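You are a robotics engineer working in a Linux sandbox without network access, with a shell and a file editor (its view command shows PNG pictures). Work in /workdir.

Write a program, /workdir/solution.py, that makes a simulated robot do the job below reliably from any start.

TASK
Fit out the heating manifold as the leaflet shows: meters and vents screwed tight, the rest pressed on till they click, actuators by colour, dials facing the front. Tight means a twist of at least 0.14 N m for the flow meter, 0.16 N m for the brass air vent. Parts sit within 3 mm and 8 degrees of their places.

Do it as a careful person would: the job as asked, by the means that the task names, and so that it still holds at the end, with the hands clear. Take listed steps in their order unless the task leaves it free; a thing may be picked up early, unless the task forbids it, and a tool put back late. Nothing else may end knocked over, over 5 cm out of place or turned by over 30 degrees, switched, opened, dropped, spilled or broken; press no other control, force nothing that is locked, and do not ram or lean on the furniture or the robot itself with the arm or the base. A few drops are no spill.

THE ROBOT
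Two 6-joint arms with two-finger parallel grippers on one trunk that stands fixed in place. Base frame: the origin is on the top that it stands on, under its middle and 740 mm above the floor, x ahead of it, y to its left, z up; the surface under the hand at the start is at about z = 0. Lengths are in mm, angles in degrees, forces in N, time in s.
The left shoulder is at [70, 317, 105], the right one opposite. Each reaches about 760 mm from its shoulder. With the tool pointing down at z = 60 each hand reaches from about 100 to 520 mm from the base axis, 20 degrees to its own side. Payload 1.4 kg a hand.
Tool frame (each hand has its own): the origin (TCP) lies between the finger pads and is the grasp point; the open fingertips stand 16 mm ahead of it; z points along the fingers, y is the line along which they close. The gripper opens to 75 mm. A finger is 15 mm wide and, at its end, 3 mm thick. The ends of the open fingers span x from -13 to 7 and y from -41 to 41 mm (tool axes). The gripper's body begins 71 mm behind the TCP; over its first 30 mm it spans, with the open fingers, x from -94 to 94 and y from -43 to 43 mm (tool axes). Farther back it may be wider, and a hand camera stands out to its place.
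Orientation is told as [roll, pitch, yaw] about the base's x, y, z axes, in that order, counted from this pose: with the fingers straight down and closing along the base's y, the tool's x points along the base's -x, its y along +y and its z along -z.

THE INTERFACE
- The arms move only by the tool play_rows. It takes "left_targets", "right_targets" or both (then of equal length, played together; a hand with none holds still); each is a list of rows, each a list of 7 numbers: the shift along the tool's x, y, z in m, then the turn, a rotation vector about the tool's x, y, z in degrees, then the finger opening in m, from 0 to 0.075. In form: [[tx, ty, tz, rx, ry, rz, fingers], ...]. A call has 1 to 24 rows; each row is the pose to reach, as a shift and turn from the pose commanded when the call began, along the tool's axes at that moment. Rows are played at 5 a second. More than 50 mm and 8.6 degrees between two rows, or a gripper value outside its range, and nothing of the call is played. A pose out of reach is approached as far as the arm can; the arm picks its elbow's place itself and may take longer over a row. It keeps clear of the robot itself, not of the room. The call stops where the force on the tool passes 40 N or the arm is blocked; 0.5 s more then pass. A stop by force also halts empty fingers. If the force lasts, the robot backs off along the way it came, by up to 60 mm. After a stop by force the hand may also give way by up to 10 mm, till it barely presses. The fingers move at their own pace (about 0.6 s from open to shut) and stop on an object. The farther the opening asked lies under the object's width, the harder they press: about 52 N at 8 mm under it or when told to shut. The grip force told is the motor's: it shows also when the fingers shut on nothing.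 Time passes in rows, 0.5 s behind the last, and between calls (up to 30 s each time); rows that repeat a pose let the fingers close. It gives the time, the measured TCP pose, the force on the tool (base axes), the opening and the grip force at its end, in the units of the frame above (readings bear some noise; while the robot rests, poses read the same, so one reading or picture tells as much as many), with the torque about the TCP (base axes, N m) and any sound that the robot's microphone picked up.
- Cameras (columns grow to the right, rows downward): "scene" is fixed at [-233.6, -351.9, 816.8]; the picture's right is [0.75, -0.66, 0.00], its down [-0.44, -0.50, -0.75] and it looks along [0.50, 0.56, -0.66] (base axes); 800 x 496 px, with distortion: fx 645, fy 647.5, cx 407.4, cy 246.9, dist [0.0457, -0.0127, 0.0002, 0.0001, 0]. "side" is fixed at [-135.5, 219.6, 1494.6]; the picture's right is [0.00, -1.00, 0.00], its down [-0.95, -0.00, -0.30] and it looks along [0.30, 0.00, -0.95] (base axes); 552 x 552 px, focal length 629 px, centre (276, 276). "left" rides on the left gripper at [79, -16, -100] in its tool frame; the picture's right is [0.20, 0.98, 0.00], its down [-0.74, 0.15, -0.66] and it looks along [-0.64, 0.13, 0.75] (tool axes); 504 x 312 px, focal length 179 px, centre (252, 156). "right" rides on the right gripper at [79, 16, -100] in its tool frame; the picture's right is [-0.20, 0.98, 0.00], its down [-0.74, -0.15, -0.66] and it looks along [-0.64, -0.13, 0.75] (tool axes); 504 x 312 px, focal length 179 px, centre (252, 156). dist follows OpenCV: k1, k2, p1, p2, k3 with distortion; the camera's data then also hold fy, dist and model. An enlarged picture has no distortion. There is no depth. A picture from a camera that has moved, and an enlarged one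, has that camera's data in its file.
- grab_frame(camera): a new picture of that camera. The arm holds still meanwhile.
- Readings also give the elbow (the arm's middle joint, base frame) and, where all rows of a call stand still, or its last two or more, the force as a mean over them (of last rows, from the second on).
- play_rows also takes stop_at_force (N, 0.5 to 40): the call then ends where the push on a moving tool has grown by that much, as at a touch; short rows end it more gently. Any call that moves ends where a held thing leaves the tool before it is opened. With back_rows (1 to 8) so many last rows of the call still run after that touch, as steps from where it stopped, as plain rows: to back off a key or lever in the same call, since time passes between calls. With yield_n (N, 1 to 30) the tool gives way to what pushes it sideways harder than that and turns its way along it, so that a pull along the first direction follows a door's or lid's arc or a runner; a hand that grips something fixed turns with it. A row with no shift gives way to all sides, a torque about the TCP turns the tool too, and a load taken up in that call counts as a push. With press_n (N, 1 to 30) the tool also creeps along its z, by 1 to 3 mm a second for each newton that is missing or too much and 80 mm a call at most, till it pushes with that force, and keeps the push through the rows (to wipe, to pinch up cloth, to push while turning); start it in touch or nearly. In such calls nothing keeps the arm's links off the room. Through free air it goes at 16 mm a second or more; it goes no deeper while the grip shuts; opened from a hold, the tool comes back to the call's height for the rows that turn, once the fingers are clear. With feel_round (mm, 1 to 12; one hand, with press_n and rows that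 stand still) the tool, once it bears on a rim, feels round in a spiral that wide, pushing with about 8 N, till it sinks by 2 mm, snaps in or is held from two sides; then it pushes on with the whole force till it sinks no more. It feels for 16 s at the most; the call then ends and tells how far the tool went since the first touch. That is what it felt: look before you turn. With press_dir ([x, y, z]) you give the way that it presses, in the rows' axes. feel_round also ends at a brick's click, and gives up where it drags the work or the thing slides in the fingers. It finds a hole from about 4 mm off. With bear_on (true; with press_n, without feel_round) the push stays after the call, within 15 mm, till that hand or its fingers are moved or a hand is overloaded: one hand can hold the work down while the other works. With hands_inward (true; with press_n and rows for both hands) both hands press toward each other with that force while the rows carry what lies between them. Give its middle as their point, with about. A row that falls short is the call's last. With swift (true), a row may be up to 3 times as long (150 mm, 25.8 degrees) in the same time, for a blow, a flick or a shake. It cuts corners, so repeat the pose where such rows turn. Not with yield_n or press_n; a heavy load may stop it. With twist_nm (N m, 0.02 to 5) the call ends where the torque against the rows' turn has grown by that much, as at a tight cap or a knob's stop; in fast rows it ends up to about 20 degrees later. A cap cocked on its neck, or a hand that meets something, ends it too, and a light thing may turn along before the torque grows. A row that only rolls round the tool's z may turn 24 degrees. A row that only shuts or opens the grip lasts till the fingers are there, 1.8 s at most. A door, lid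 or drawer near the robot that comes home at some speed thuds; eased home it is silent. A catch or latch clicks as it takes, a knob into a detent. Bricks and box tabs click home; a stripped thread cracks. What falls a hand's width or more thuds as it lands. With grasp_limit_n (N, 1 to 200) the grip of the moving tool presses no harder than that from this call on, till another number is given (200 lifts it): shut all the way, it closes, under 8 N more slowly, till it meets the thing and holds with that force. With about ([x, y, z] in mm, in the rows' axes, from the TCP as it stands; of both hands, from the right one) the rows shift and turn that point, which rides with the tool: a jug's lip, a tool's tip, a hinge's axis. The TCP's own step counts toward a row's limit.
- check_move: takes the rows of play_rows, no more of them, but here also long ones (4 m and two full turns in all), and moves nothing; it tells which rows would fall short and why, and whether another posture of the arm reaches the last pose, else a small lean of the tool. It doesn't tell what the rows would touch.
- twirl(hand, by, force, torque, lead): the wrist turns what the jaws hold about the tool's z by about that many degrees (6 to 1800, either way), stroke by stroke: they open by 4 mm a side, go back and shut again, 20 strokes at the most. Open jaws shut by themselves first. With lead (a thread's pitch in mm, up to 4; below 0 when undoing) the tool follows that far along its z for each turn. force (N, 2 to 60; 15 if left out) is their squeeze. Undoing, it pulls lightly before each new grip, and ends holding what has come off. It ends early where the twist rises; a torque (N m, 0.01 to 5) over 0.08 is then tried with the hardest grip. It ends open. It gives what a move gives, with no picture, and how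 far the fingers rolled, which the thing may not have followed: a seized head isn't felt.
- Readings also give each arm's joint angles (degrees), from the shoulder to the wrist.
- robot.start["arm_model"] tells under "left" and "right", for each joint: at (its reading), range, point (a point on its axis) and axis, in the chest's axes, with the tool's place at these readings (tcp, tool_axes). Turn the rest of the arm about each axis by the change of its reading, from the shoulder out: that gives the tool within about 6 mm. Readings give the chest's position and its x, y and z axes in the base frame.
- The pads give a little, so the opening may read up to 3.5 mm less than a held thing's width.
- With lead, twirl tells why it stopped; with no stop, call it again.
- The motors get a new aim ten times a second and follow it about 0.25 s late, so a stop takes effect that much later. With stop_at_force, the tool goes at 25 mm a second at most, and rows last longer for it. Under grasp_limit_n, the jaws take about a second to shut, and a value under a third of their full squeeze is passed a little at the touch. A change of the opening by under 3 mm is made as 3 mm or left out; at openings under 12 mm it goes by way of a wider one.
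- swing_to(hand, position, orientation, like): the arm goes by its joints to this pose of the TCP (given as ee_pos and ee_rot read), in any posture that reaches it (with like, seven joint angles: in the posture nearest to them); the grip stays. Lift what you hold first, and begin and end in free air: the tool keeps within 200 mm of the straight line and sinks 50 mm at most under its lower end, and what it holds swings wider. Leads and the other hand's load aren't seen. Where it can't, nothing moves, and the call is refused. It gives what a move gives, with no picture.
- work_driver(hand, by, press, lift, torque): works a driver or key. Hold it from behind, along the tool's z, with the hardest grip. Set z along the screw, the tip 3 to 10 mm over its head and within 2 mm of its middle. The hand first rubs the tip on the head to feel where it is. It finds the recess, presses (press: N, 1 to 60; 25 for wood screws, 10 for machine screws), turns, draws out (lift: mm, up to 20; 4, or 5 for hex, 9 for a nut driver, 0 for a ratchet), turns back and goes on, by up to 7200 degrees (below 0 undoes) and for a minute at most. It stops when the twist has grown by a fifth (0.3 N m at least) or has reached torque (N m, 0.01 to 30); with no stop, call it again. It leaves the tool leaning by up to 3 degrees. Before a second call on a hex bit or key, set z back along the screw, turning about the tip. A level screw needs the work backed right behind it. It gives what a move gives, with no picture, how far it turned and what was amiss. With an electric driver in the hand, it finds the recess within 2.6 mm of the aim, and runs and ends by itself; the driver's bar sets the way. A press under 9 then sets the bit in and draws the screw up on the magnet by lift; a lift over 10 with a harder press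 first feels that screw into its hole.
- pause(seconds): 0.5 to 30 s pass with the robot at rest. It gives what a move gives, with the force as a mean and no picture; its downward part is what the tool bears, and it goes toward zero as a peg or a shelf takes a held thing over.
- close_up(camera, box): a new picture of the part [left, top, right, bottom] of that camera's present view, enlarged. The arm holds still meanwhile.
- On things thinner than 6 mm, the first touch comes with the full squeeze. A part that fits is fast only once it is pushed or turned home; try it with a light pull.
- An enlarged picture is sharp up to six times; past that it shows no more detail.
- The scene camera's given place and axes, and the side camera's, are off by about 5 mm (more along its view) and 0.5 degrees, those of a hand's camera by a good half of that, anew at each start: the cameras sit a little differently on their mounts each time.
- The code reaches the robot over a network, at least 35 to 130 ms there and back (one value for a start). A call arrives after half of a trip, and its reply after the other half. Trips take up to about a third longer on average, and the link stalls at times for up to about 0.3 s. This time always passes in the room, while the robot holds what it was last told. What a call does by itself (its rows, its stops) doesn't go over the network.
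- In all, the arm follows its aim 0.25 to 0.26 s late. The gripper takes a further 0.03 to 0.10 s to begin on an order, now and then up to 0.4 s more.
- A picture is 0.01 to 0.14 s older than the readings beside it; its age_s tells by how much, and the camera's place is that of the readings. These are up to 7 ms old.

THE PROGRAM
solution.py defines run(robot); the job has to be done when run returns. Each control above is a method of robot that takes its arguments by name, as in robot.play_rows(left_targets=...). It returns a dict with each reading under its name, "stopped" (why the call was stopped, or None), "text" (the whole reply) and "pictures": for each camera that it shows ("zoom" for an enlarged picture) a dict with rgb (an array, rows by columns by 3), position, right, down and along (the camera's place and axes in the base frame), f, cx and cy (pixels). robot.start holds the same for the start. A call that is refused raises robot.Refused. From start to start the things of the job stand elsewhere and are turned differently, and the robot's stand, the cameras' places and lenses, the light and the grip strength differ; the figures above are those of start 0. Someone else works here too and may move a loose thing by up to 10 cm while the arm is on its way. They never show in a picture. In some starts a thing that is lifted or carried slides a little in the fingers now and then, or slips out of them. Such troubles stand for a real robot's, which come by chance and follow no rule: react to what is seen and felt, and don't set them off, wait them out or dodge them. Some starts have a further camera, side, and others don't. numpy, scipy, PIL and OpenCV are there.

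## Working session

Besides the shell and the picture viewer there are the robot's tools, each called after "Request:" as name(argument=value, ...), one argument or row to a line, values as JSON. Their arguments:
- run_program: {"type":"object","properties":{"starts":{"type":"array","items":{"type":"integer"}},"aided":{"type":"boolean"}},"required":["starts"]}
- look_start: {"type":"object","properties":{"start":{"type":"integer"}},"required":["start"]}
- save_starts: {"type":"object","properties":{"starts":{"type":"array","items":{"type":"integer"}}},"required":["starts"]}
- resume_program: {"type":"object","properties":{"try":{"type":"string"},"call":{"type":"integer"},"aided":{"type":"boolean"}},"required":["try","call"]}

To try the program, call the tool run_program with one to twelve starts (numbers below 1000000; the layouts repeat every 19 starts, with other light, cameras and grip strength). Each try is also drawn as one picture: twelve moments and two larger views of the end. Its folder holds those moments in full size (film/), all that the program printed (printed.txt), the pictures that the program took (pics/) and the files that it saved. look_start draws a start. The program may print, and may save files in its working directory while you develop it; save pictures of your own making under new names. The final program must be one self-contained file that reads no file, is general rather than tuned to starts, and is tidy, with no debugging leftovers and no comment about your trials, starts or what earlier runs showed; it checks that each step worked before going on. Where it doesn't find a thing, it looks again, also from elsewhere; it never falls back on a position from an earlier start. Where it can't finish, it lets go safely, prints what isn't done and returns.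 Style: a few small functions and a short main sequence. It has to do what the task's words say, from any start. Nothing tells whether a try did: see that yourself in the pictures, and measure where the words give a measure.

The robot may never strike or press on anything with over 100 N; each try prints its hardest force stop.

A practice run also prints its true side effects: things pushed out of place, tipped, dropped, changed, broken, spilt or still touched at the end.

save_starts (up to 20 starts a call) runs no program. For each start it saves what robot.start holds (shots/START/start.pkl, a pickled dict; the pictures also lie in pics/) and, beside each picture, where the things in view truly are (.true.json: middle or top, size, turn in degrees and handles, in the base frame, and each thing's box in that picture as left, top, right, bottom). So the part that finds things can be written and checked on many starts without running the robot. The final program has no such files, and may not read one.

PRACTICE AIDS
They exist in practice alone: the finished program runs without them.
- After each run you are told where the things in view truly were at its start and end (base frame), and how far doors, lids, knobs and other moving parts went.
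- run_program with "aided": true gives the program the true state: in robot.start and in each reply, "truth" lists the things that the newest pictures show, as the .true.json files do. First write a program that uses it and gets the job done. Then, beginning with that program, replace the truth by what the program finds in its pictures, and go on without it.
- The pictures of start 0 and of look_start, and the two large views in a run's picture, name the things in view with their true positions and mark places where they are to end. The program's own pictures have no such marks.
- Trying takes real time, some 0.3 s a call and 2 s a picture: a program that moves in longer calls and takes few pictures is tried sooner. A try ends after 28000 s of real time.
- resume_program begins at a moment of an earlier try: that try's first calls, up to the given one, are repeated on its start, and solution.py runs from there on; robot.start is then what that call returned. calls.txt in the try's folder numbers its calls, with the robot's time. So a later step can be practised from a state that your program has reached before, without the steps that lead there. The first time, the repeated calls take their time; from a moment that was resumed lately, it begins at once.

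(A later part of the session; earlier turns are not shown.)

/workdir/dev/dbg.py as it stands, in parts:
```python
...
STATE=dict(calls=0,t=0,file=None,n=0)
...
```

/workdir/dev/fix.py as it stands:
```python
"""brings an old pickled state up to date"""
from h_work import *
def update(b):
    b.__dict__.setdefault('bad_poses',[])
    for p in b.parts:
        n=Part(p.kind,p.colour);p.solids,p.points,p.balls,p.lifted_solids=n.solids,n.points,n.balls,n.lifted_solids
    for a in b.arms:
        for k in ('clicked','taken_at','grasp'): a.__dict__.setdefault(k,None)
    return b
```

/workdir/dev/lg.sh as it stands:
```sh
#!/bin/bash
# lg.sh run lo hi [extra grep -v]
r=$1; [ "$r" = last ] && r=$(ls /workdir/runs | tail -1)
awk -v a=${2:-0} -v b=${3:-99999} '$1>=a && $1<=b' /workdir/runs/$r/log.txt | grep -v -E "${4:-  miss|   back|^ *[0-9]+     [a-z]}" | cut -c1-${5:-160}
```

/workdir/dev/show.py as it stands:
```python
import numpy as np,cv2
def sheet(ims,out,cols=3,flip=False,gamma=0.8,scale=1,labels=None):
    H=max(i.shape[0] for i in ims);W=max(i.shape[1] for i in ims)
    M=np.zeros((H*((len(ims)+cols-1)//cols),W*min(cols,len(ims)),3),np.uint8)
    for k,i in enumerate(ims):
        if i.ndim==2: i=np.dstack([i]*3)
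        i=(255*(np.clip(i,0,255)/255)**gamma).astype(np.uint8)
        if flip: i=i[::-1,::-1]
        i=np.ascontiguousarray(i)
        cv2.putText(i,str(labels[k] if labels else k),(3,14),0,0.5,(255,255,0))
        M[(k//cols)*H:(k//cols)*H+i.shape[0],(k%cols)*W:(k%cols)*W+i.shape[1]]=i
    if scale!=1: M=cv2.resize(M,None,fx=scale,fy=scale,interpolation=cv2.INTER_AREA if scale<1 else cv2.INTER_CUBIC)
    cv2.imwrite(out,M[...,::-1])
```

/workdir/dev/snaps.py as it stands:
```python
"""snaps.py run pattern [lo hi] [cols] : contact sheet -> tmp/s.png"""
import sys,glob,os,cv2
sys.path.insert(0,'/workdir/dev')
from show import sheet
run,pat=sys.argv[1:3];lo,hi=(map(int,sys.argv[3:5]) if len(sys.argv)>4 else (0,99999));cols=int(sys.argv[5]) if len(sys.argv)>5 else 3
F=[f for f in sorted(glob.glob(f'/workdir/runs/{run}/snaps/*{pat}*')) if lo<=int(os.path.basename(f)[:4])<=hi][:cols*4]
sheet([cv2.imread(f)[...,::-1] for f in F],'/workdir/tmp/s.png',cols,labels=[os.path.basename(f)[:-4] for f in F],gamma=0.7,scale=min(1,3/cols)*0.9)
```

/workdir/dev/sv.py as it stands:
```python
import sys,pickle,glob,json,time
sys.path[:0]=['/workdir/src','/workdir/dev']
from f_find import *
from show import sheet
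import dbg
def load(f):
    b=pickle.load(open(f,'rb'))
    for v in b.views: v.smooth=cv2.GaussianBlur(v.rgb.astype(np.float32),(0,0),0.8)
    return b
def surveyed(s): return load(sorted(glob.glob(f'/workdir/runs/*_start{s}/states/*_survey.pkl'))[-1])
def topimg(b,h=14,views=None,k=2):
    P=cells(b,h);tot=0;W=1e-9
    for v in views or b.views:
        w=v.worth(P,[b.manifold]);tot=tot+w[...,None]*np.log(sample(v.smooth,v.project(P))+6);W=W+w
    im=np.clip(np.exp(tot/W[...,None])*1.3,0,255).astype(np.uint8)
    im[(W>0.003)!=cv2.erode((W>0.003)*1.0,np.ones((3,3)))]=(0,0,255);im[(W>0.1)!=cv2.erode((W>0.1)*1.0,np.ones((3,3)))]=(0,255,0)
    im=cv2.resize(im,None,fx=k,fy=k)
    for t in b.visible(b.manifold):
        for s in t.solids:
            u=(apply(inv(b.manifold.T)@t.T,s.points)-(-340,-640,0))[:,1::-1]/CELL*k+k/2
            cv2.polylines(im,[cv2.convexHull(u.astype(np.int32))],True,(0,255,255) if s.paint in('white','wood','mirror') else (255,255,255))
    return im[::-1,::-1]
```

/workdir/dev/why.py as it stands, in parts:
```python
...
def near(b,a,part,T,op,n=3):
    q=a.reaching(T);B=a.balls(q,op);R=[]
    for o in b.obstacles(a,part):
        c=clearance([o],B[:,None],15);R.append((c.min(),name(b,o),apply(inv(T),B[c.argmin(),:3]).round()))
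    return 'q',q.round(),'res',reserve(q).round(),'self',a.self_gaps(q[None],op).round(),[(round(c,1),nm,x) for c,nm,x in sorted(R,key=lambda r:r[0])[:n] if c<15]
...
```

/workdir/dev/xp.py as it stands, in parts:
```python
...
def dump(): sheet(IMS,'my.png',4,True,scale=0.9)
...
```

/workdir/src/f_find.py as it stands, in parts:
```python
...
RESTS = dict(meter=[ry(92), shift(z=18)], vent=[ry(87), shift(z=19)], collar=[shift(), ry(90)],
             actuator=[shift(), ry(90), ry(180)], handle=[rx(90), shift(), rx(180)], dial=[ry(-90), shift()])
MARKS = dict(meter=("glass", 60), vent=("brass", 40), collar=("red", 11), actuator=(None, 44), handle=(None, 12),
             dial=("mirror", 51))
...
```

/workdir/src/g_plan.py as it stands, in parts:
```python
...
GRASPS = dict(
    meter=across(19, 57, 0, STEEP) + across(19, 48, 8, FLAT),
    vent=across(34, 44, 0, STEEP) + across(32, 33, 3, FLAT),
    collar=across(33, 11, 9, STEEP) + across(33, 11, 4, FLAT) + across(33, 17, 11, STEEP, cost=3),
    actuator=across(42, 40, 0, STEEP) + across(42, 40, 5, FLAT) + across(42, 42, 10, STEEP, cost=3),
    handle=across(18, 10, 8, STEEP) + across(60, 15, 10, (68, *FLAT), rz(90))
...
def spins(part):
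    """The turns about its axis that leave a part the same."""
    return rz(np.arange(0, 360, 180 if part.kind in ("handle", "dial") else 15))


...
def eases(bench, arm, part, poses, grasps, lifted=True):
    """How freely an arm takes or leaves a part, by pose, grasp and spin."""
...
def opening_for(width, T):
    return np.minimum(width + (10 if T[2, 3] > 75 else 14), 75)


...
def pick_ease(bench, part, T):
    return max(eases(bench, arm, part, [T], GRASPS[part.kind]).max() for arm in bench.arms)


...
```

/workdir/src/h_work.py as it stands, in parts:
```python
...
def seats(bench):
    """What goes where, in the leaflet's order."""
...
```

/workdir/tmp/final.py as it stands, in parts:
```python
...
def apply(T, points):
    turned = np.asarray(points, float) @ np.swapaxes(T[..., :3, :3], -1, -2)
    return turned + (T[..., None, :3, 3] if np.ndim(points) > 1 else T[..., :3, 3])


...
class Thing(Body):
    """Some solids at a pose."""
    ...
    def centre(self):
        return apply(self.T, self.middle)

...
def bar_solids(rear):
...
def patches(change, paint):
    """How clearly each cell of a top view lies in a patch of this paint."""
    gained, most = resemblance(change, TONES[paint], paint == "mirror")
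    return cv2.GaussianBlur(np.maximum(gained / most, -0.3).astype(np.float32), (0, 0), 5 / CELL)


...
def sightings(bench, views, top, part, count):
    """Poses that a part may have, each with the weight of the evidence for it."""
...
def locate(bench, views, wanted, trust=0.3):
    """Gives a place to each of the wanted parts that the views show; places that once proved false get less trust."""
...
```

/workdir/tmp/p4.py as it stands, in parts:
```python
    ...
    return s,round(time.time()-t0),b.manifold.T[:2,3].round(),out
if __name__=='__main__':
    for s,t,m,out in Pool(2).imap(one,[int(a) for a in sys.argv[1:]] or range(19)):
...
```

View /workdir/runs/044_start19/film.png

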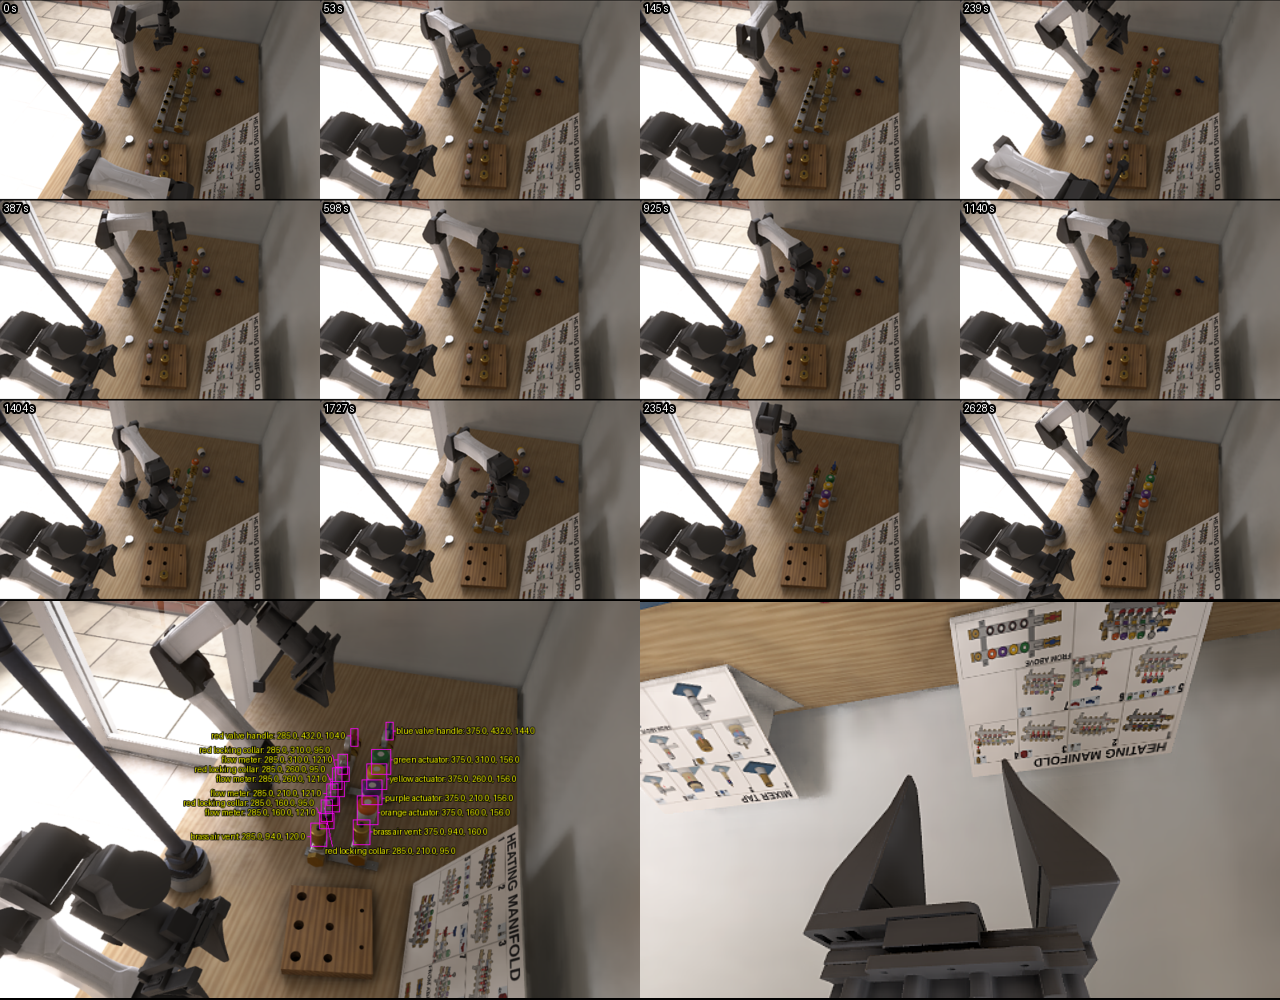

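```bash
cd /workdir; dev/lg.sh 044_start21 0 130 | grep found;  dev/lg.sh 044_start21 610 990 | cut -c1-130 | head -60; python dev/snaps.py 044_start21 inspect_collar 610 990 4
```

```text
 118   found purple actuator [453. 576.  27.] 656.03
 118   found blue handle [457. 378.   9.] 512.86
 118   found collar [173. 260.  11.] 402.40
 118   found collar [547. 380.  11.] 385.57
 118   found yellow actuator [411. 781.  21.] 376.68
 118   found orange actuator [296. 572.  21.] 353.35
 118   found collar [470. 503.  11.] 311.80
 118   found red handle [534. 634.   9.] 288.35
 118   found dial [518. 221.   7.] 284.63
 118   found collar [122. 716.  11.] 275.35
 118   found green actuator [347. 459.  26.] 262.70
 118   found dial [186.  -9.   8.] 206.02
 611   inspect collar 0.80 0.61 [-1.1  3.7 -0.3] [ 0.1 -0.  -0.1]
 617   dragged [ 15.5 -23.9  -7.5] for [ 17.5 -30.3   0. ] z -7.71 [-1.3, 0.6, 0.5]
 621   inspect collar 0.09 0.05 [ 3.9 -7.4 -0.4] [-0.  -0.   0.2]
 621 !! SETBACK the collar is not where it was
 701    route 27 2.00 20.00
 719   found collar [193. 230.  17.] 61.48
 719  pick collar [192.6 230.   16.6] -102.84 right 7
 719  drag 9.45
 723   inspect collar 0.80 0.54 [-0.8  1.7 -2.1] [ 0.   0.  -0.8]
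 728   dragged [-53.6 -86.1  -5.4] for [-52.5 -90.9   0. ] z -7.20 [-0.4, 2.3, -0.6]
 732   inspect collar 0.00 -0.93 [-1.8 -0.2 -0. ] [ 0.   0.  19.2]
 732 !! SETBACK the collar is not where it was
 756   found collar [174. 218.  16.] 149.38
 756  pick collar [174.3 218.3  16.2] -102.84 right 7
 756  drag 9.98
 760   inspect collar 0.81 0.60 [-0.1  1.4 -1.7] [0.  0.  1.5]
 764   dragged [-12.1 -58.3  -5.5] for [-11.3 -64.    0. ] z -7.50 [0.1, 1.2, 0.0]
 768   inspect collar 0.00 -0.97 [-0.2 -0.2  0.1] [0.  0.  0.1]
 768 !! SETBACK the collar is not where it was
 793   found collar [160. 213.  16.] 202.31
 793  pick collar [160.4 212.5  16.2] -102.84 right 7
 793  drag 9.98
 797   inspect collar 0.82 0.55 [ 0.1  0.3 -1.5] [ 0.   0.  -5.3]
 801   dragged [-15.2 -60.6  -6.3] for [-11.3 -64.    0. ] z -8.23 [0.3, 1.8, -0.7]
 805   inspect collar 0.00 -0.96 [ 6.6 -2.4  0.1] [-0.  -0.  19.9]
 805 !! SETBACK the collar is not where it was
 829   found collar [147. 204.  16.] 197.08
 829  pick collar [147.  204.1  15.9] -102.84 right 7
 829  drag 9.93
 833   inspect collar 0.76 0.59 [-1.3  0.9 -1.5] [0.  0.  1.1]
 837   dragged [  7.2 -60.7  -5.2] for [ 11.3 -64.    0. ] z -7.09 [-0.2, 1.3, 0.4]
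 841   inspect collar 0.00 -0.96 [-0.2 -0.2  0. ] [-0. -0. 20.]
 841 !! SETBACK the collar is not where it was
 866   found collar [129. 194.  16.] 205.94
 866  pick collar [129.  193.9  16.2] -102.84 right 7
 866  drag 6.52
 870   inspect collar 0.48 0.22 [-1.7 -4.6 -0.1] [-0.  -0.  -6.2]
 876   dragged [ 10.2 -29.2 -19.9] for [ 17.5 -30.3   0. ] z -16.20 [-0.1, 1.9, -1.1]
 880   inspect collar 0.14 0.15 [-2.9 14.3  3. ] [-0. -0. 25.]
 880 !! SETBACK the collar is not where it was
 905   found collar [129. 198.  16.] 226.71
 905  pick collar [129.2 198.2  16. ] -102.84 right 7
 905  drag 6.70
 910   inspect collar 0.51 0.21 [-2.7 -4.6 -0.3] [-0.  -0.  -6.5]
 918   dragged [ 22.2 -18.8 -11.2] for [ 26.8 -22.5   0. ] z -5.62 [1.1, 1.9, 0.3]
 922   inspect collar 0.17 0.49 [6.9 0.2 0.1] [ 0.   0.  25.4]
 922 !! SETBACK the collar is not where it was
 927    route 20 2.00 20.00
```

View /workdir/tmp/s.png

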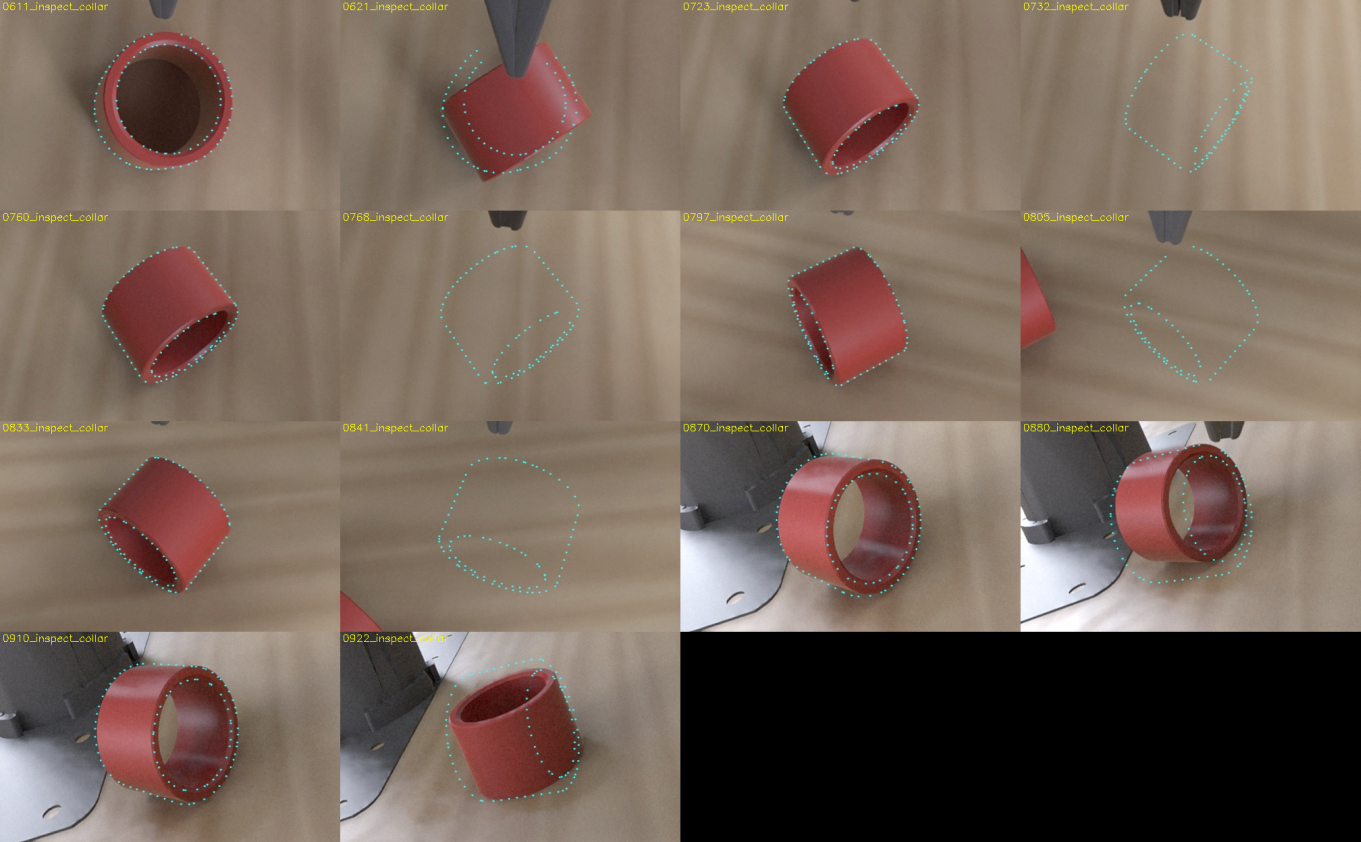

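```bash
cd /workdir; cat tmp/p1.py | head -30; ls shots | tr '\n' ' '; ls shots/4 shots/4/pics; python - <<'E'
import json,glob
for f in sorted(glob.glob('/workdir/shots/4/pics/*.true.json')):
    j=json.load(open(f));print(f,len(j));print(str(j)[:600])
E
ls runs/*/states/*survey.pkl | sed 's/.*runs.//;s/.states.*//' | tr '\n' ' '
```

```text
import sys;sys.path[:0]=['dev','tmp']
from sv import *
from g_plan import *
from multiprocessing import Pool
dbg.STATE['loud']=False
def seats(b):
    M=b.manifold.T;S=[]
    S+=[('meter',M@shift(0,y,86)) for y in PORTS]+[('collar',M@shift(0,y,83.2)) for y in PORTS]
    S+=[('vent',M@B@shift(0,VENT_Y,86)) for B in BARS]
    S+=[(c+' actuator',M@BARS[1]@shift(0,y,88.6)) for y,c in zip(PORTS,b.zones)]
    S+=[(c+' handle',M@BARS[k]@shift(0,VALVE_Y,90.7)@rz(90)) for k,c in ((1,'blue'),(0,'red'))]
    S+=[('dial',M@BARS[k]@shift(0,DIAL_Y,84.5)) for k in (1,0)]
    return S
def fresh(s):
    b=surveyed(s);b.leaflet=Thing(LEAFLET,b.leaflet.T)
    import os
    old=b.parts;b.parts=[Part(*e) for e in KIT]
    for p,o in zip(b.parts,old): p.T=o.T
    f=f'tmp/parts{s}.pkl'
    if not os.path.exists(f) or os.path.getmtime(f)<time.time()-float(os.environ.get('AGE',1e9)):
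        for p in b.parts:
            if p.kind not in('meter','vent'): p.T=None
        M=b.manifold;b.manifold=Thing(bar_solids(0)+bar_solids(1),M.T);locate(b,b.views,b.parts);b.manifold=M;pickle.dump(b.parts,open(f,'wb'))
    b.parts=pickle.load(open(f,'rb'));return b
def one(s):
    b=fresh(s);t0=time.time();out=[f'{p.name} missing' for p in b.parts if p.T is None]
    E=lambda p:max(eases(b,a,p,[p.T],GRASPS[p.kind]).max() for a in b.arms)
    now={p:E(p) for p in b.parts if p.T is not None}
    for name,S in seats(b):
        c=[p for p in now if p.name==name and not p.fitted]
0 1 10 11 12 13 14 15 16 17 18 2 3 4 5 6 7 8 9 shots/4:
pics
start.pkl

shots/4/pics:
000_left.json
000_left.png
000_left.true.json
000_right.json
000_right.png
000_right.true.json
000_scene.json
000_scene.png
000_scene.true.json
000_side.json
000_side.png
000_side.true.json
/workdir/shots/4/pics/000_left.true.json 2
{'time_s': 0.0, 'things': [{'name': 'flow meter', 'centre': [271.0, -240.0, 53.0], 'size': [25.0, 25.0, 70.0], 'yaw': -96.0, 'tilt': 0, 'foot_top_z': [18.0, 88.0]}, {'name': 'flow meter', 'centre': [264.0, -305.0, 53.0], 'size': [25.0, 25.0, 70.0], 'yaw': -96.0, 'tilt': 0, 'foot_top_z': [18.0, 88.0]}, {'name': 'flow meter', 'centre': [257.0, -371.0, 53.0], 'size': [25.0, 25.0, 70.0], 'yaw': -96.0, 'tilt': 0, 'foot_top_z': [18.0, 88.0]}, {'name': 'flow meter', 'centre': [334.0, -246.0, 53.0], 'size': [25.0, 25.0, 70.0], 'yaw': -96.0, 'tilt': 0, 'foot_top_z': [18.0, 88.0]}, {'name': 'red locking
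/workdir/shots/4/pics/000_right.true.json 2
{'time_s': 0.0, 'things': [{'name': 'flow meter', 'centre': [271.0, -240.0, 53.0], 'size': [25.0, 25.0, 70.0], 'yaw': -96.0, 'tilt': 0, 'foot_top_z': [18.0, 88.0]}, {'name': 'flow meter', 'centre': [264.0, -305.0, 53.0], 'size': [25.0, 25.0, 70.0], 'yaw': -96.0, 'tilt': 0, 'foot_top_z': [18.0, 88.0]}, {'name': 'flow meter', 'centre': [257.0, -371.0, 53.0], 'size': [25.0, 25.0, 70.0], 'yaw': -96.0, 'tilt': 0, 'foot_top_z': [18.0, 88.0]}, {'name': 'flow meter', 'centre': [334.0, -246.0, 53.0], 'size': [25.0, 25.0, 70.0], 'yaw': -96.0, 'tilt': 0, 'foot_top_z': [18.0, 88.0], 'box': [284, 5, 331, 4
/workdir/shots/4/pics/000_scene.true.json 2
{'time_s': 0.0, 'things': [{'name': 'flow meter', 'centre': [271.0, -240.0, 53.0], 'size': [25.0, 25.0, 70.0], 'yaw': -96.0, 'tilt': 0, 'foot_top_z': [18.0, 88.0], 'box': [490, 315, 503, 345]}, {'name': 'flow meter', 'centre': [264.0, -305.0, 53.0], 'size': [25.0, 25.0, 70.0], 'yaw': -96.0, 'tilt': 0, 'foot_top_z': [18.0, 88.0], 'box': [510, 337, 525, 367]}, {'name': 'flow meter', 'centre': [257.0, -371.0, 53.0], 'size': [25.0, 25.0, 70.0], 'yaw': -96.0, 'tilt': 0, 'foot_top_z': [18.0, 88.0], 'box': [532, 361, 548, 392]}, {'name': 'flow meter', 'centre': [334.0, -246.0, 53.0], 'size': [25.0, 2
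/workdir/shots/4/pics/000_side.true.json 2
{'time_s': 0.0, 'things': [{'name': 'flow meter', 'centre': [271.0, -240.0, 53.0], 'size': [25.0, 25.0, 70.0], 'yaw': -96.0, 'tilt': 0, 'foot_top_z': [18.0, 88.0], 'box': [338, 332, 350, 362]}, {'name': 'flow meter', 'centre': [264.0, -305.0, 53.0], 'size': [25.0, 25.0, 70.0], 'yaw': -96.0, 'tilt': 0, 'foot_top_z': [18.0, 88.0], 'box': [354, 342, 367, 374]}, {'name': 'flow meter', 'centre': [257.0, -371.0, 53.0], 'size': [25.0, 25.0, 70.0], 'yaw': -96.0, 'tilt': 0, 'foot_top_z': [18.0, 88.0], 'box': [372, 353, 385, 386]}, {'name': 'flow meter', 'centre': [334.0, -246.0, 53.0], 'size': [25.0, 2
034_start1 034_start10 034_start2 034_start3 034_start4 034_start7 034_start8 035_start11 035_start12 035_start13 035_start14 035_start15 035_start16 035_start17 035_start18 036_start0 036_start13 036_start16 036_start17 036_start4 036_start5 036_start6 036_start8 036_start9 037_start0 037_start3 038_start2 038_start5 043_start19 043_start20 043_start22 043_start23 044_start19 044_start21 044_start22 044_start24 
```

```bash
cd /workdir; dev/lg.sh 044_start22 1095 1120 | cut -c1-130; dev/lg.sh 044_start22 1380 1800 | cut -c1-130 | grep -v inspect | head -24; echo; dev/lg.sh 044_start24 800 1060 | cut -c1-130 | head -30; python dev/snaps.py 044_start24 inspect_vent 800 1100 3; cp tmp/s.png tmp/s1.png; python dev/snaps.py 044_start22 seat 1100 1125 3
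```

```text
1097    at [ 3.   2.9  0.8 -0.6  0.8  0.4]
1098   grip 40.70 for 42 57.00
1101   held 0.83 [-1.9  0.1  2.2  0.5  2.3 -0.6] of 0.82 0.82 0.83 4.00
1101  deliver 10.56 [ 374.9 -135.1  128.8]
1107   seat 0.12 [-2.6  0.2  1.3]
1107 !! SETBACK the manifold is not seen well
1108  deliver 7.78 [ 374.9 -135.1  128.8]
1113   seat 0.16 [-1.9 -0.1  1.5]
1113 !! SETBACK the manifold is not seen well
1114  deliver 9.86 [137.4  -7.7   0. ]
1117   held 0.50 [-0.8  0.   1.5  0.2  0.2 -0.2] of 0.50 0.46 0.33 8.00
1382  pick red handle [154.  358.4   6. ] -0.50 left 8
1382  drag 6.03
1392   dragged [ 3.7 -1.4 -0.6] for [35.  0.  0.] z 0.40 [-2.8, 1.6, 7.1]
1396  pick red handle [154.5 358.    5.6] -0.23 left 8
1396  drag 5.56
1406   dragged [ 3.7 -1.2 -0.4] for [35.  0.  0.] z 0.28 [-2.4, 0.8, 7.4]
1410  pick red handle [154.7 357.6   6. ] -0.26 left 8
1410  drag 5.98
1420   dragged [ 3.7 -1.3 -0.6] for [35.  0.  0.] z -0.16 [-3.6, 0.5, 7.7]
1424  pick red handle [155.  357.4   6. ] -0.17 left 8
1424  drag 6.02
1434   dragged [ 6.  -1.5 -0.1] for [35.  0.  0.] z 0.66 [-1.5, 0.6, 6.8]
1438  pick red handle [155.5 357.    6.1] 0.13 left 8
1438  drag 6.11
1448   dragged [ 3.5 -1.8 -0.9] for [35.  0.  0.] z -0.17 [-3.5, 1.3, 9.1]
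1452  pick red handle [155.8 356.8   6.1] 0.22 left 8
1452  drag 6.11
1462   dragged [ 3.6 -1.1 -0.3] for [35.  0.  0.] z 0.29 [-4.6, 1.2, 6.4]
1466  pick red handle [156.6 356.6   6. ] 0.76 left 8
1466  drag 5.91
1478   dragged [ 4.  -1.1 -0.4] for [35.  0.  0.] z 0.07 [-3.4, 0.8, 8.0]
1482  pick red handle [156.7 356.3   6. ] 0.67 left 8
1482  drag 5.98
1492   dragged [ 4.9 -1.6  0. ] for [35.  0.  0.] z 0.61 [-3.4, 1.2, 5.7]

 800    push 4 [-1.3 -0.3  0.9] [-0.5, -0.6, 10.0]
 801    push 7 [-1.4 -0.7  0.1] [-0.3, -0.2, 12.9]
 802   rests [-0.6 -0.   1.8]
 803    push 10 [-1.2 -0.6  0.1] [-0.7, -1.0, 13.5]
 804   ! play_rows heard: snap
 804    push 17 [-1.6 -0.5 -1.7] [-0.7, 1.1, 21.4]
 807 == vent
 807  pick vent [ 335.6 -125.    51.1] 11.00 left 2
 811   inspect vent 0.45 0.00 [-1.5  1.7  3.3] [-0.   0.  -0.4]
 811 !! SETBACK the vent is not where it was
 912 !! SETBACK the vent has not been seen
 993    route 35 -1.60 16.45
1009   found vent [ 334. -125.   52.] 15.83
1009  pick vent [ 334.2 -124.9   51.9] 10.60 right 5
1013   inspect vent 0.68 0.70 [-2.6 -3.4  2.2] [-0.  -0.   2.3]
1018    at [-0.1  1.   0.2  0.1  0.2  0.1]
1019   grip 32.60 for 34 53.70
1022   held 0.76 [ 0.7 -0.9 -0.   0.9 -0.2 -0.6] of 0.76 0.76 0.76 0.00
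1022  deliver 11.05 [281.3  92.1  86. ]
1027   seat 0.81 [-2.7 -3.9  0.2]
1029   held 0.79 [-1.3 -0.3  1.5  0.2  0.2 -0.1] of 0.76 0.79 0.79 -4.00
1036   lowered [0.4 0.9 5.9] tilt 0.67 [1.9, 1.5, 3.8]
1037   turned [-0.6 -0.   4.7] [-0.44, -0.06, 0.04]
1038   pulled 1.75 [1.8, 4.7, -2.9]
1046   seat 0.94 [-1.5 -0.6  0.5]
1051    at [-1.1 -0.5 -1.4 -0.2 -0.3 -0.1]
1052   grip 32.20 for 34 54.10
1052   arc 75 -75
1056    stroke 0 0 -74.20 32.20 [-0.17, -0.34, 0.07] [-2.8, 2.1, 1.4]
1060    stroke 1 0 -74.42 32.80 [-0.15, -0.35, 0.08] [-3.5, 2.7, 0.3]
```

```bash
cd /workdir; python - <<'E'
import sys,glob,cv2
sys.path.insert(0,'dev')
from show import sheet
F=sorted(glob.glob('runs/044_start24/snaps/0811*'))+sorted(glob.glob('runs/044_start22/snaps/110[17]*'))+sorted(glob.glob('runs/044_start22/snaps/111[37]*'))+sorted(glob.glob('runs/044_start22/snaps/13[89]*'))+sorted(glob.glob('runs/044_start22/snaps/177*'))
sheet([cv2.imread(f)[...,::-1] for f in F[:9]],'tmp/s.png',3,labels=[f.split('/')[-1] for f in F[:9]],gamma=0.7,scale=0.9)
E
```

```text
(no output)
```

View /workdir/tmp/s.png

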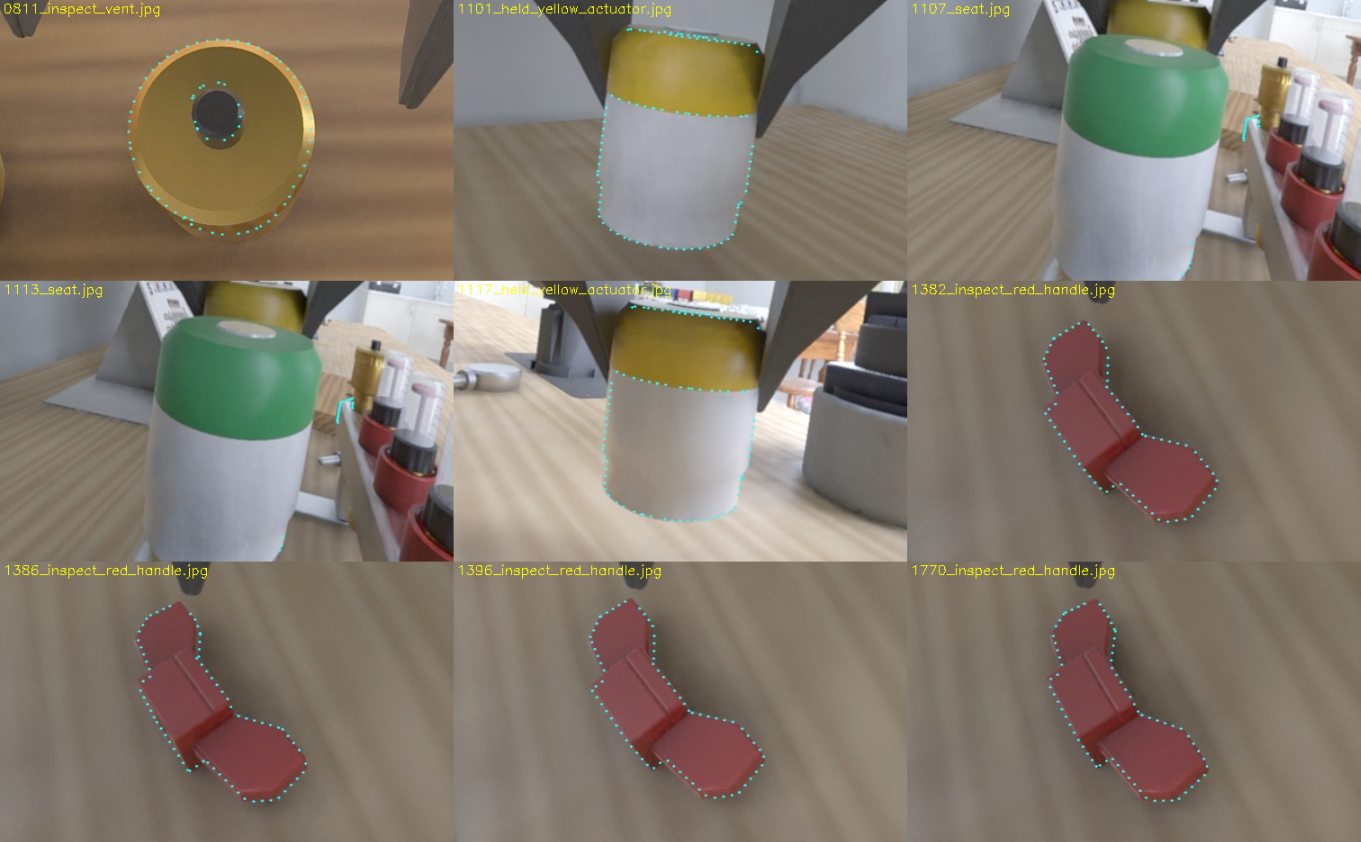

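```bash
cd /workdir; cat > tmp/p5.py <<'E'
"""benches of all layouts -> tmp/L{s}.pkl (no views)"""
import sys;sys.path[:0]=['dev','tmp']
from sv import *
from h_work import *
import fix
from multiprocessing import Pool
dbg.STATE['loud']=False
def one(s):
    F=[f for f in sorted(glob.glob('/workdir/runs/*/states/*_survey.pkl')) if int(f.split('start')[1].split('/')[0])%19==s]
    b=fix.update(load(F[-1]));b.leaflet=Thing(LEAFLET,b.leaflet.T);b.__dict__.setdefault('false_places',[])
    for p in b.parts:
        p.doubted=False
        if p.kind not in('meter','vent'): p.T=None
    M=b.manifold;b.manifold=Thing(bar_solids(0)+bar_solids(1),M.T);locate(b,b.views,b.parts);b.manifold=M;b.views=[]
    pickle.dump(b,open(f'tmp/L{s}.pkl','wb'))
    return s,F[-1].split('/')[3],b.manifold.T[:2,3].round(),[(p.name,None if p.T is None else p.centre().round().tolist()) for p in b.parts if p.T is None or p.kind=='dial']
if __name__=='__main__':
    for r in Pool(2).imap(one,range(19)): print(*r)
E
time python tmp/p5.py
cat > tmp/p6.py <<'E'
import sys;sys.path[:0]=['dev','tmp']
from why import *
import dbg
from multiprocessing import Pool
dbg.STATE['loud']=False
def L(s): return fix.update(pickle.load(open(f'/workdir/tmp/L{s}.pkl','rb')))
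def one(s):
    b=L(s);out=[]
    for name,S in seats(b):
        c=[p for p in b.parts if p.T is not None and p.name==name and not p.fitted]
        if not c: continue
        p=max(c,key=lambda p:pick_ease(b,p,p.T));e=pick_ease(b,p,p.T)
        if e<5:
            G=GRASPS[p.kind];E=np.array([eases(b,a,p,[p.T],G)[0] for a in b.arms]);a,g,k=np.unravel_index(E.argmax(),E.shape);X=p.T@spins(p)[k]@G[g].tool
            why=near(b,b.arms[a],p,X,opening_for(G[g].width,p.T),1) if e>-50 else ()
            out.append(f"{s} {p.name} {apply(inv(b.manifold.T),p.centre()).round()} base {p.centre()[:2].round()} {'up' if abs(p.T[2,2])>.9 else 'lying'} e {e:.0f} {b.arms[a].name[0]} g{g} "+' '.join(map(str,why[2:])).replace('np.float64',''))
        p.T=S;p.fitted=True
    return out
if __name__=='__main__':
    for out in Pool(2).imap(one,range(19)):
        for o in out: print(o)
E
time python tmp/p6.py
```

```text
0 044_start19 [285. 246.] [('dial', [417.0, -225.0, 7.0]), ('dial', [157.0, 17.0, 7.0])]
1 043_start20 [286. 336.] [('dial', [391.0, -116.0, 7.0]), ('dial', [367.0, 779.0, 35.0])]
2 044_start21 [290. 227.] [('dial', [518.0, 221.0, 7.0]), ('dial', [186.0, -9.0, 8.0])]
3 044_start22 [ 285. -160.] [('dial', [280.0, -349.0, 8.0]), ('dial', [157.0, -230.0, 7.0])]
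4 043_start23 [263. -30.] [('collar', None), ('dial', [106.0, -175.0, 7.0]), ('dial', [366.0, -441.0, 7.0])]
5 044_start24 [281. 233.] [('dial', [453.0, 249.0, 8.0]), ('dial', [148.0, 122.0, 7.0])]
6 036_start6 [ 288. -262.] [('dial', [196.0, -402.0, 7.0]), ('dial', [74.0, -511.0, 7.0])]
7 034_start7 [ 280. -265.] [('dial', [96.0, -619.0, 7.0]), ('dial', [446.0, -363.0, 8.0])]
8 036_start8 [285. 230.] [('dial', [466.0, -36.0, 9.0]), ('dial', [212.0, 76.0, 36.0])]
9 036_start9 [ 281. -265.] [('dial', [470.0, -479.0, 8.0]), ('dial', [244.0, -675.0, 8.0])]
10 034_start10 [284. 225.] [('dial', [441.0, 166.0, 7.0]), ('dial', [424.0, -59.0, 6.0])]
11 035_start11 [ 265. -157.] [('dial', [160.0, -483.0, 8.0]), ('dial', [270.0, -652.0, 7.0])]
12 035_start12 [ 287. -271.] [('dial', [531.0, -333.0, 8.0]), ('dial', [321.0, 185.0, 35.0])]
13 036_start13 [279. 230.] [('dial', [482.0, 170.0, 8.0]), ('dial', [157.0, 103.0, 7.0])]
14 035_start14 [ 291. -179.] [('dial', [144.0, -128.0, 7.0]), ('dial', [211.0, -216.0, 6.0])]
15 035_start15 [ 284. -173.] [('dial', [524.0, -255.0, 7.0]), ('dial', [99.0, -451.0, 7.0])]
16 036_start16 [ 281. -267.] [('dial', [409.0, -574.0, 8.0]), ('dial', [276.0, -477.0, 7.0])]
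17 036_start17 [282. 239.] [('dial', [516.0, 167.0, 9.0]), ('dial', [157.0, 127.0, 6.0])]
18 035_start18 [299.  45.] [('dial', [433.0, -198.0, 8.0]), ('dial', [230.0, -380.0, 8.0])]
0 blue handle [340. 306.   9.] base [626. 552.] lying e -98 l g10 
1 green actuator [ 36. 183.  26.] base [321. 519.] up e -98 l g0 
1 yellow actuator [ 99. 471.  21.] base [382. 807.] lying e 0 l g10 res 30.0 self [25.] [((0.6), 'dial', array([ -7., -41., -44.]))]
1 red handle [253.  69.   9.] base [538. 406.] lying e 3 l g14 res 37.0 self [25.] [((6.2), 'table', array([  5., -39.,  14.]))]
2 collar [-118.   32.   11.] base [173. 260.] up e 3 l g2 res 27.0 self [12.] [((0.6), 'manifold', array([-84., -36., -76.]))]
2 green actuator [ 55. 233.  26.] base [347. 459.] up e 4 l g4 res 4.0 self [25.] [((2.9), 'manifold', array([ -6., -41., -44.]))]
3 red handle [-129.  519.    9.] base [157. 360.] lying e 1 l g8 res 20.0 self [5.] [((6.4), 'table', array([-4., 39., 14.]))]
3 dial [  -5. -189.    8.] base [ 280. -349.] lying e -1 r g48 res 16.0 self [25.] [((-1.7), 'rack', array([ -2., -36., -22.]))]
3 dial [-128.  -70.    7.] base [ 157. -230.] lying e -98 l g16 
4 dial [ 100. -412.    7.] base [ 366. -441.] lying e 3 r g30 res 29.0 self [25.] [((1.9), 'rack', array([  6., -28.,  14.]))]
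6 green actuator [ 37. 212.  26.] base [324. -50.] up e -3 l g20 res 5.0 self [25.] [((-1.6), 'manifold', array([-37., -37., -22.]))]
6 red handle [-55.   8.   8.] base [ 233. -254.] lying e -98 l g10 
7 collar [-146.  -41.   11.] base [ 134. -307.] up e -98 l g0 
7 dial [165. -99.   8.] base [ 446. -363.] lying e -3 r g60 res 9.0 self [25.] [((-3.0), 'manifold', array([ -3., -28.,  14.]))]
10 dial [156. -59.   7.] base [441. 166.] lying e -0 l g34 res 24.0 self [25.] [((1.4), 'manifold', array([ -7.,  36., -76.]))]
12 collar [-227.   96.   10.] base [  60. -176.] up e 2 r g2 res 27.0 self [5.] [((7.7), 'table', array([-4., 25., 14.]))]
12 collar [-151.   16.   11.] base [ 136. -255.] up e -98 l g0 
13 collar [128. 203.  11.] base [409. 433.] up e -1 l g2 res 11.0 self [25.] [((-2.0), 'manifold', array([ -7.,  36., -76.]))]
13 dial [-122. -128.    7.] base [157. 103.] lying e 5 l g43 res 23.0 self [20.] [((4.4), 'table', array([ 5., 29., 14.]))]
14 collar [ 46. 214.  11.] base [335.  35.] up e 1 l g4 res 16.0 self [25.] [((-0.4), 'orange actuator', array([-42., -37., -44.]))]
14 collar [-36.  41.  10.] base [ 255. -139.] up e -0 l g0 res 20.0 self [25.] [((-1.9), 'meter', array([  36.,    0., -100.]))]
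15 green actuator [ 26. 250.  21.] base [308.  77.] lying e -1 l g10 res 38.0 self [25.] [((-2.4), 'orange actuator', array([-79.,  41., -44.]))]
16 green actuator [ 78. 259.  21.] base [360.  -9.] lying e 2 l g13 res 56.0 self [25.] [((0.6), 'table', array([ 5., 29., 14.]))]
16 dial [  -5. -210.    7.] base [ 276. -477.] lying e -98 l g16 
17 collar [-144.   30.   10.] base [138. 269.] up e -98 l g0 
17 dial [-125. -112.    6.] base [157. 127.] lying e 5 l g58 res 30.0 self [19.] [((4.2), 'table', array([  5., -29.,  14.]))]
18 dial [ -70. -425.    8.] base [ 230. -380.] lying e 0 r g35 res 26.0 self [25.] [((-0.7), 'rack', array([ 5., 29., 14.]))]
real	2m53.569s
user	5m29.943s
sys	0m3.521s

real	0m36.058s
user	1m9.095s
sys	0m0.644s
```

```bash
cd /workdir; cat > tmp/t1.py <<'E'
import sys;sys.path[:0]=['dev','tmp']
from sv import *
import fix
ims=[]
for s in map(int,sys.argv[1:]):
    F=[f for f in sorted(glob.glob('/workdir/runs/*/states/*_survey.pkl')) if int(f.split('start')[1].split('/')[0])%19==s]
    b=load(F[-1]);b.parts=pickle.load(open(f'tmp/L{s}.pkl','rb')).parts;ims.append(topimg(b,8,k=2))
sheet(ims,'tmp/s.png',2,labels=sys.argv[1:],gamma=0.8,scale=1)
E
python tmp/t1.py 1 8 12 4
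```

```text
(no output)
```

View /workdir/tmp/s.png

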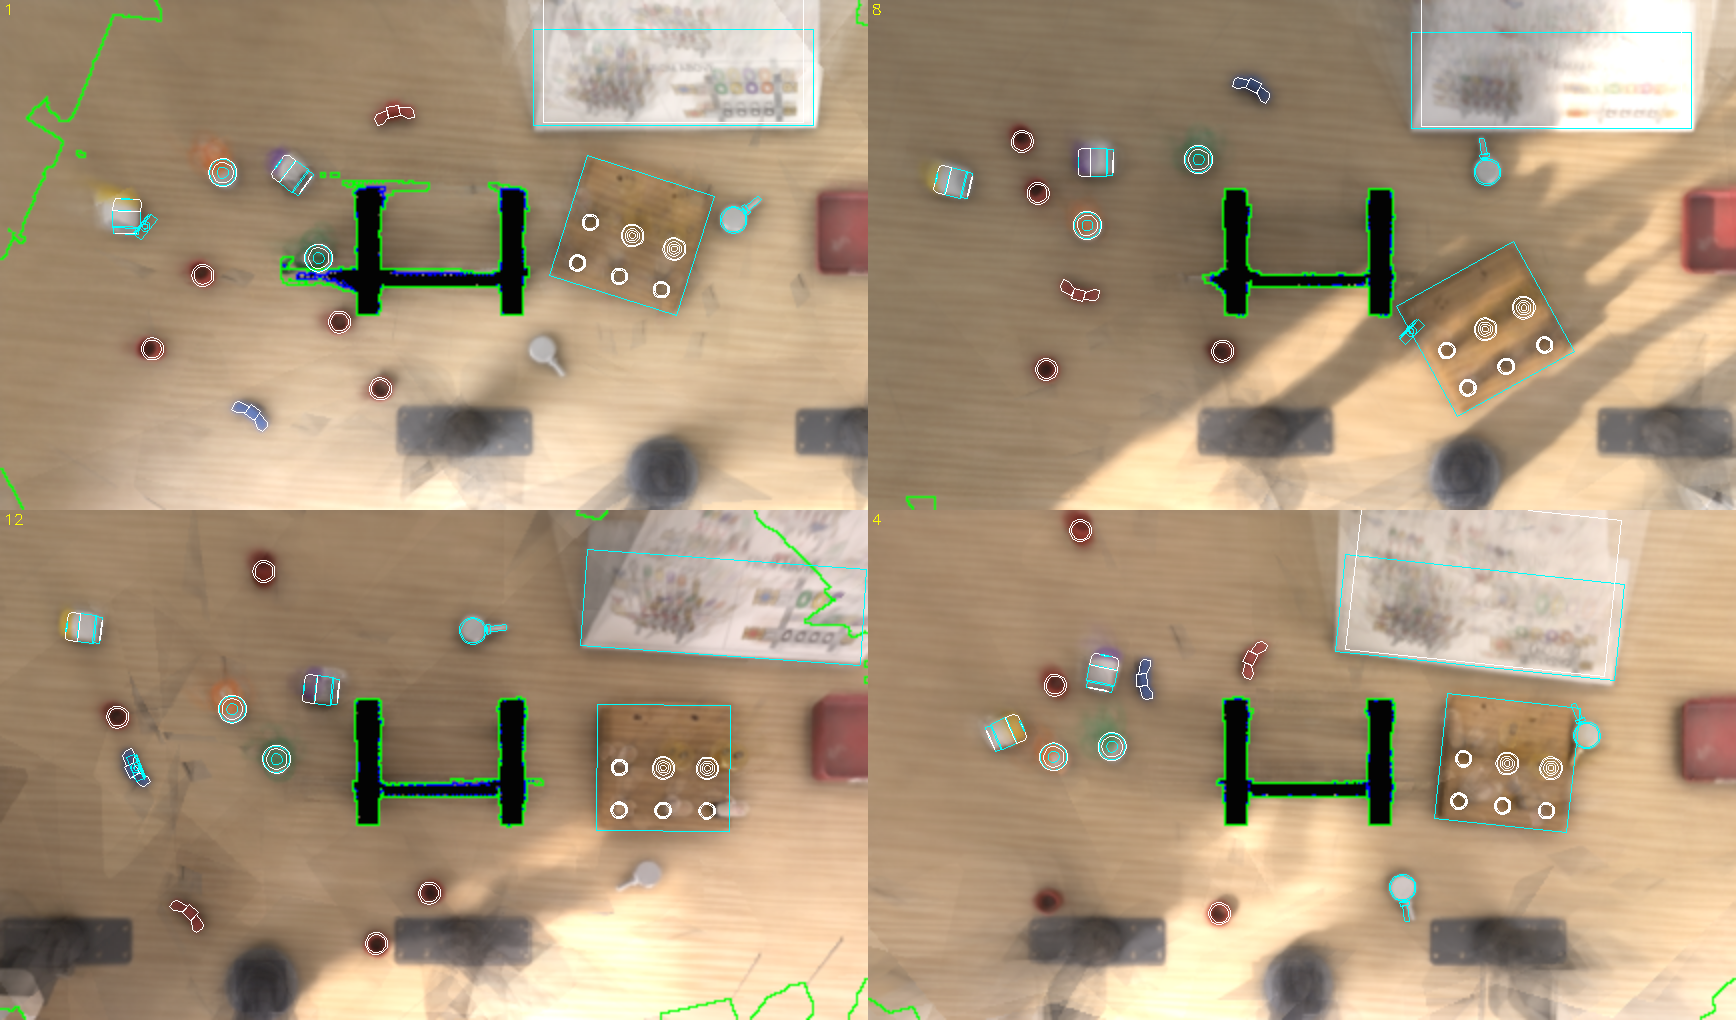

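```bash
cd /workdir; cat > tmp/t2.py <<'E'
import sys;sys.path[:0]=['dev','tmp']
from sv import *
import fix
ims=[]
for s,kind in ((1,'dial'),(12,'dial'),(8,'dial'),(4,'collar')):
    F=[f for f in sorted(glob.glob('/workdir/runs/*/states/*_survey.pkl')) if int(f.split('start')[1].split('/')[0])%19==s]
    b=fix.update(load(F[-1]));b.parts=pickle.load(open(f'tmp/L{s}.pkl','rb')).parts
    print(s,F[-1])
    for p in b.parts:
        if p.kind not in('meter','vent'): p.T=None
    top=cache(partial(top_view,b,b.views));p=next(p for p in b.parts if p.kind==kind)
    p_rests=RESTS[kind];RESTS[kind]=p_rests[:1]
    sightings(b,b.views,top,p,10);RESTS[kind]=p_rests
    m=patches(top(15),MARKS[kind][0]);ims.append(cv2.resize(np.dstack([np.clip(128+m*200,0,255).astype(np.uint8)]*3)[::-1,::-1],None,fx=2,fy=2))
sheet(ims,'tmp/s.png',2,gamma=1,scale=0.8)
E
python tmp/t2.py
```

```text
1 /workdir/runs/043_start20/states/0117_survey.pkl
    dial [372. 815.  15.] 0.54 0.60 325
    dial [ 380. -103.   15.] 0.64 0.79 334
    dial [ 91. 619.  15.] 0.50 0.33 172
    dial [433. 654.  15.] 0.55 0.04 23
    dial [460. 564.  15.] 0.49 0.56 244
    dial [186. 178.  15.] 0.65 0.74 417
    dial [678. 193.  15.] 0.32 0.23 81
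    dial [615. 195.  15.] 0.00 0.00 0
    dial [332. 521.  15.] 0.64 0.24 83
    dial [ 710. -230.   15.] 0.00 0.00 0
12 /workdir/runs/035_start12/states/0092_survey.pkl
    dial [ 529. -318.   15.] 0.71 0.69 370
    dial [532. 255.  15.] 0.57 0.68 349
    dial [316. 191.  15.] 0.53 0.41 246
    dial [ 453. -100.   15.] 0.57 0.48 155
    dial [-45. 386.  15.] 0.37 0.19 56
    dial [ 670. -728.   15.] 0.00 0.00 0
    dial [392.  38.  15.] 0.00 0.00 0
    dial [ 174. -575.   15.] 0.58 0.64 295
    dial [ 539. -492.   15.] 0.54 0.18 50
    dial [342. -28.  15.] 0.59 0.22 123
8 /workdir/runs/036_start8/states/0178_survey.pkl
    dial [449. -38.  15.] 0.69 0.81 392
    dial [438. 751.  15.] 0.52 0.74 413
    dial [578. 313.  15.] 0.59 0.45 241
    dial [474. 535.  15.] 0.53 0.69 375
    dial [ 608. -344.   15.] 0.00 0.00 0
    dial [482. 391.  15.] 0.57 0.23 130
    dial [ 341. -359.   15.] 0.00 0.00 0
    dial [590.  73.  15.] 0.22 0.02 6
4 /workdir/runs/043_start23/states/0115_survey.pkl
    collar [640. 311.  15.] 0.91 0.59 593
    collar [412. 345.  15.] 0.80 0.39 306
    collar [84. 94. 15.] 0.91 0.68 678
    collar [456.  61.  15.] 0.00 0.00 0
    collar [ 294. -595.   15.] 0.00 0.00 0
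    collar [ 390. -591.   15.] 0.00 0.00 0
```

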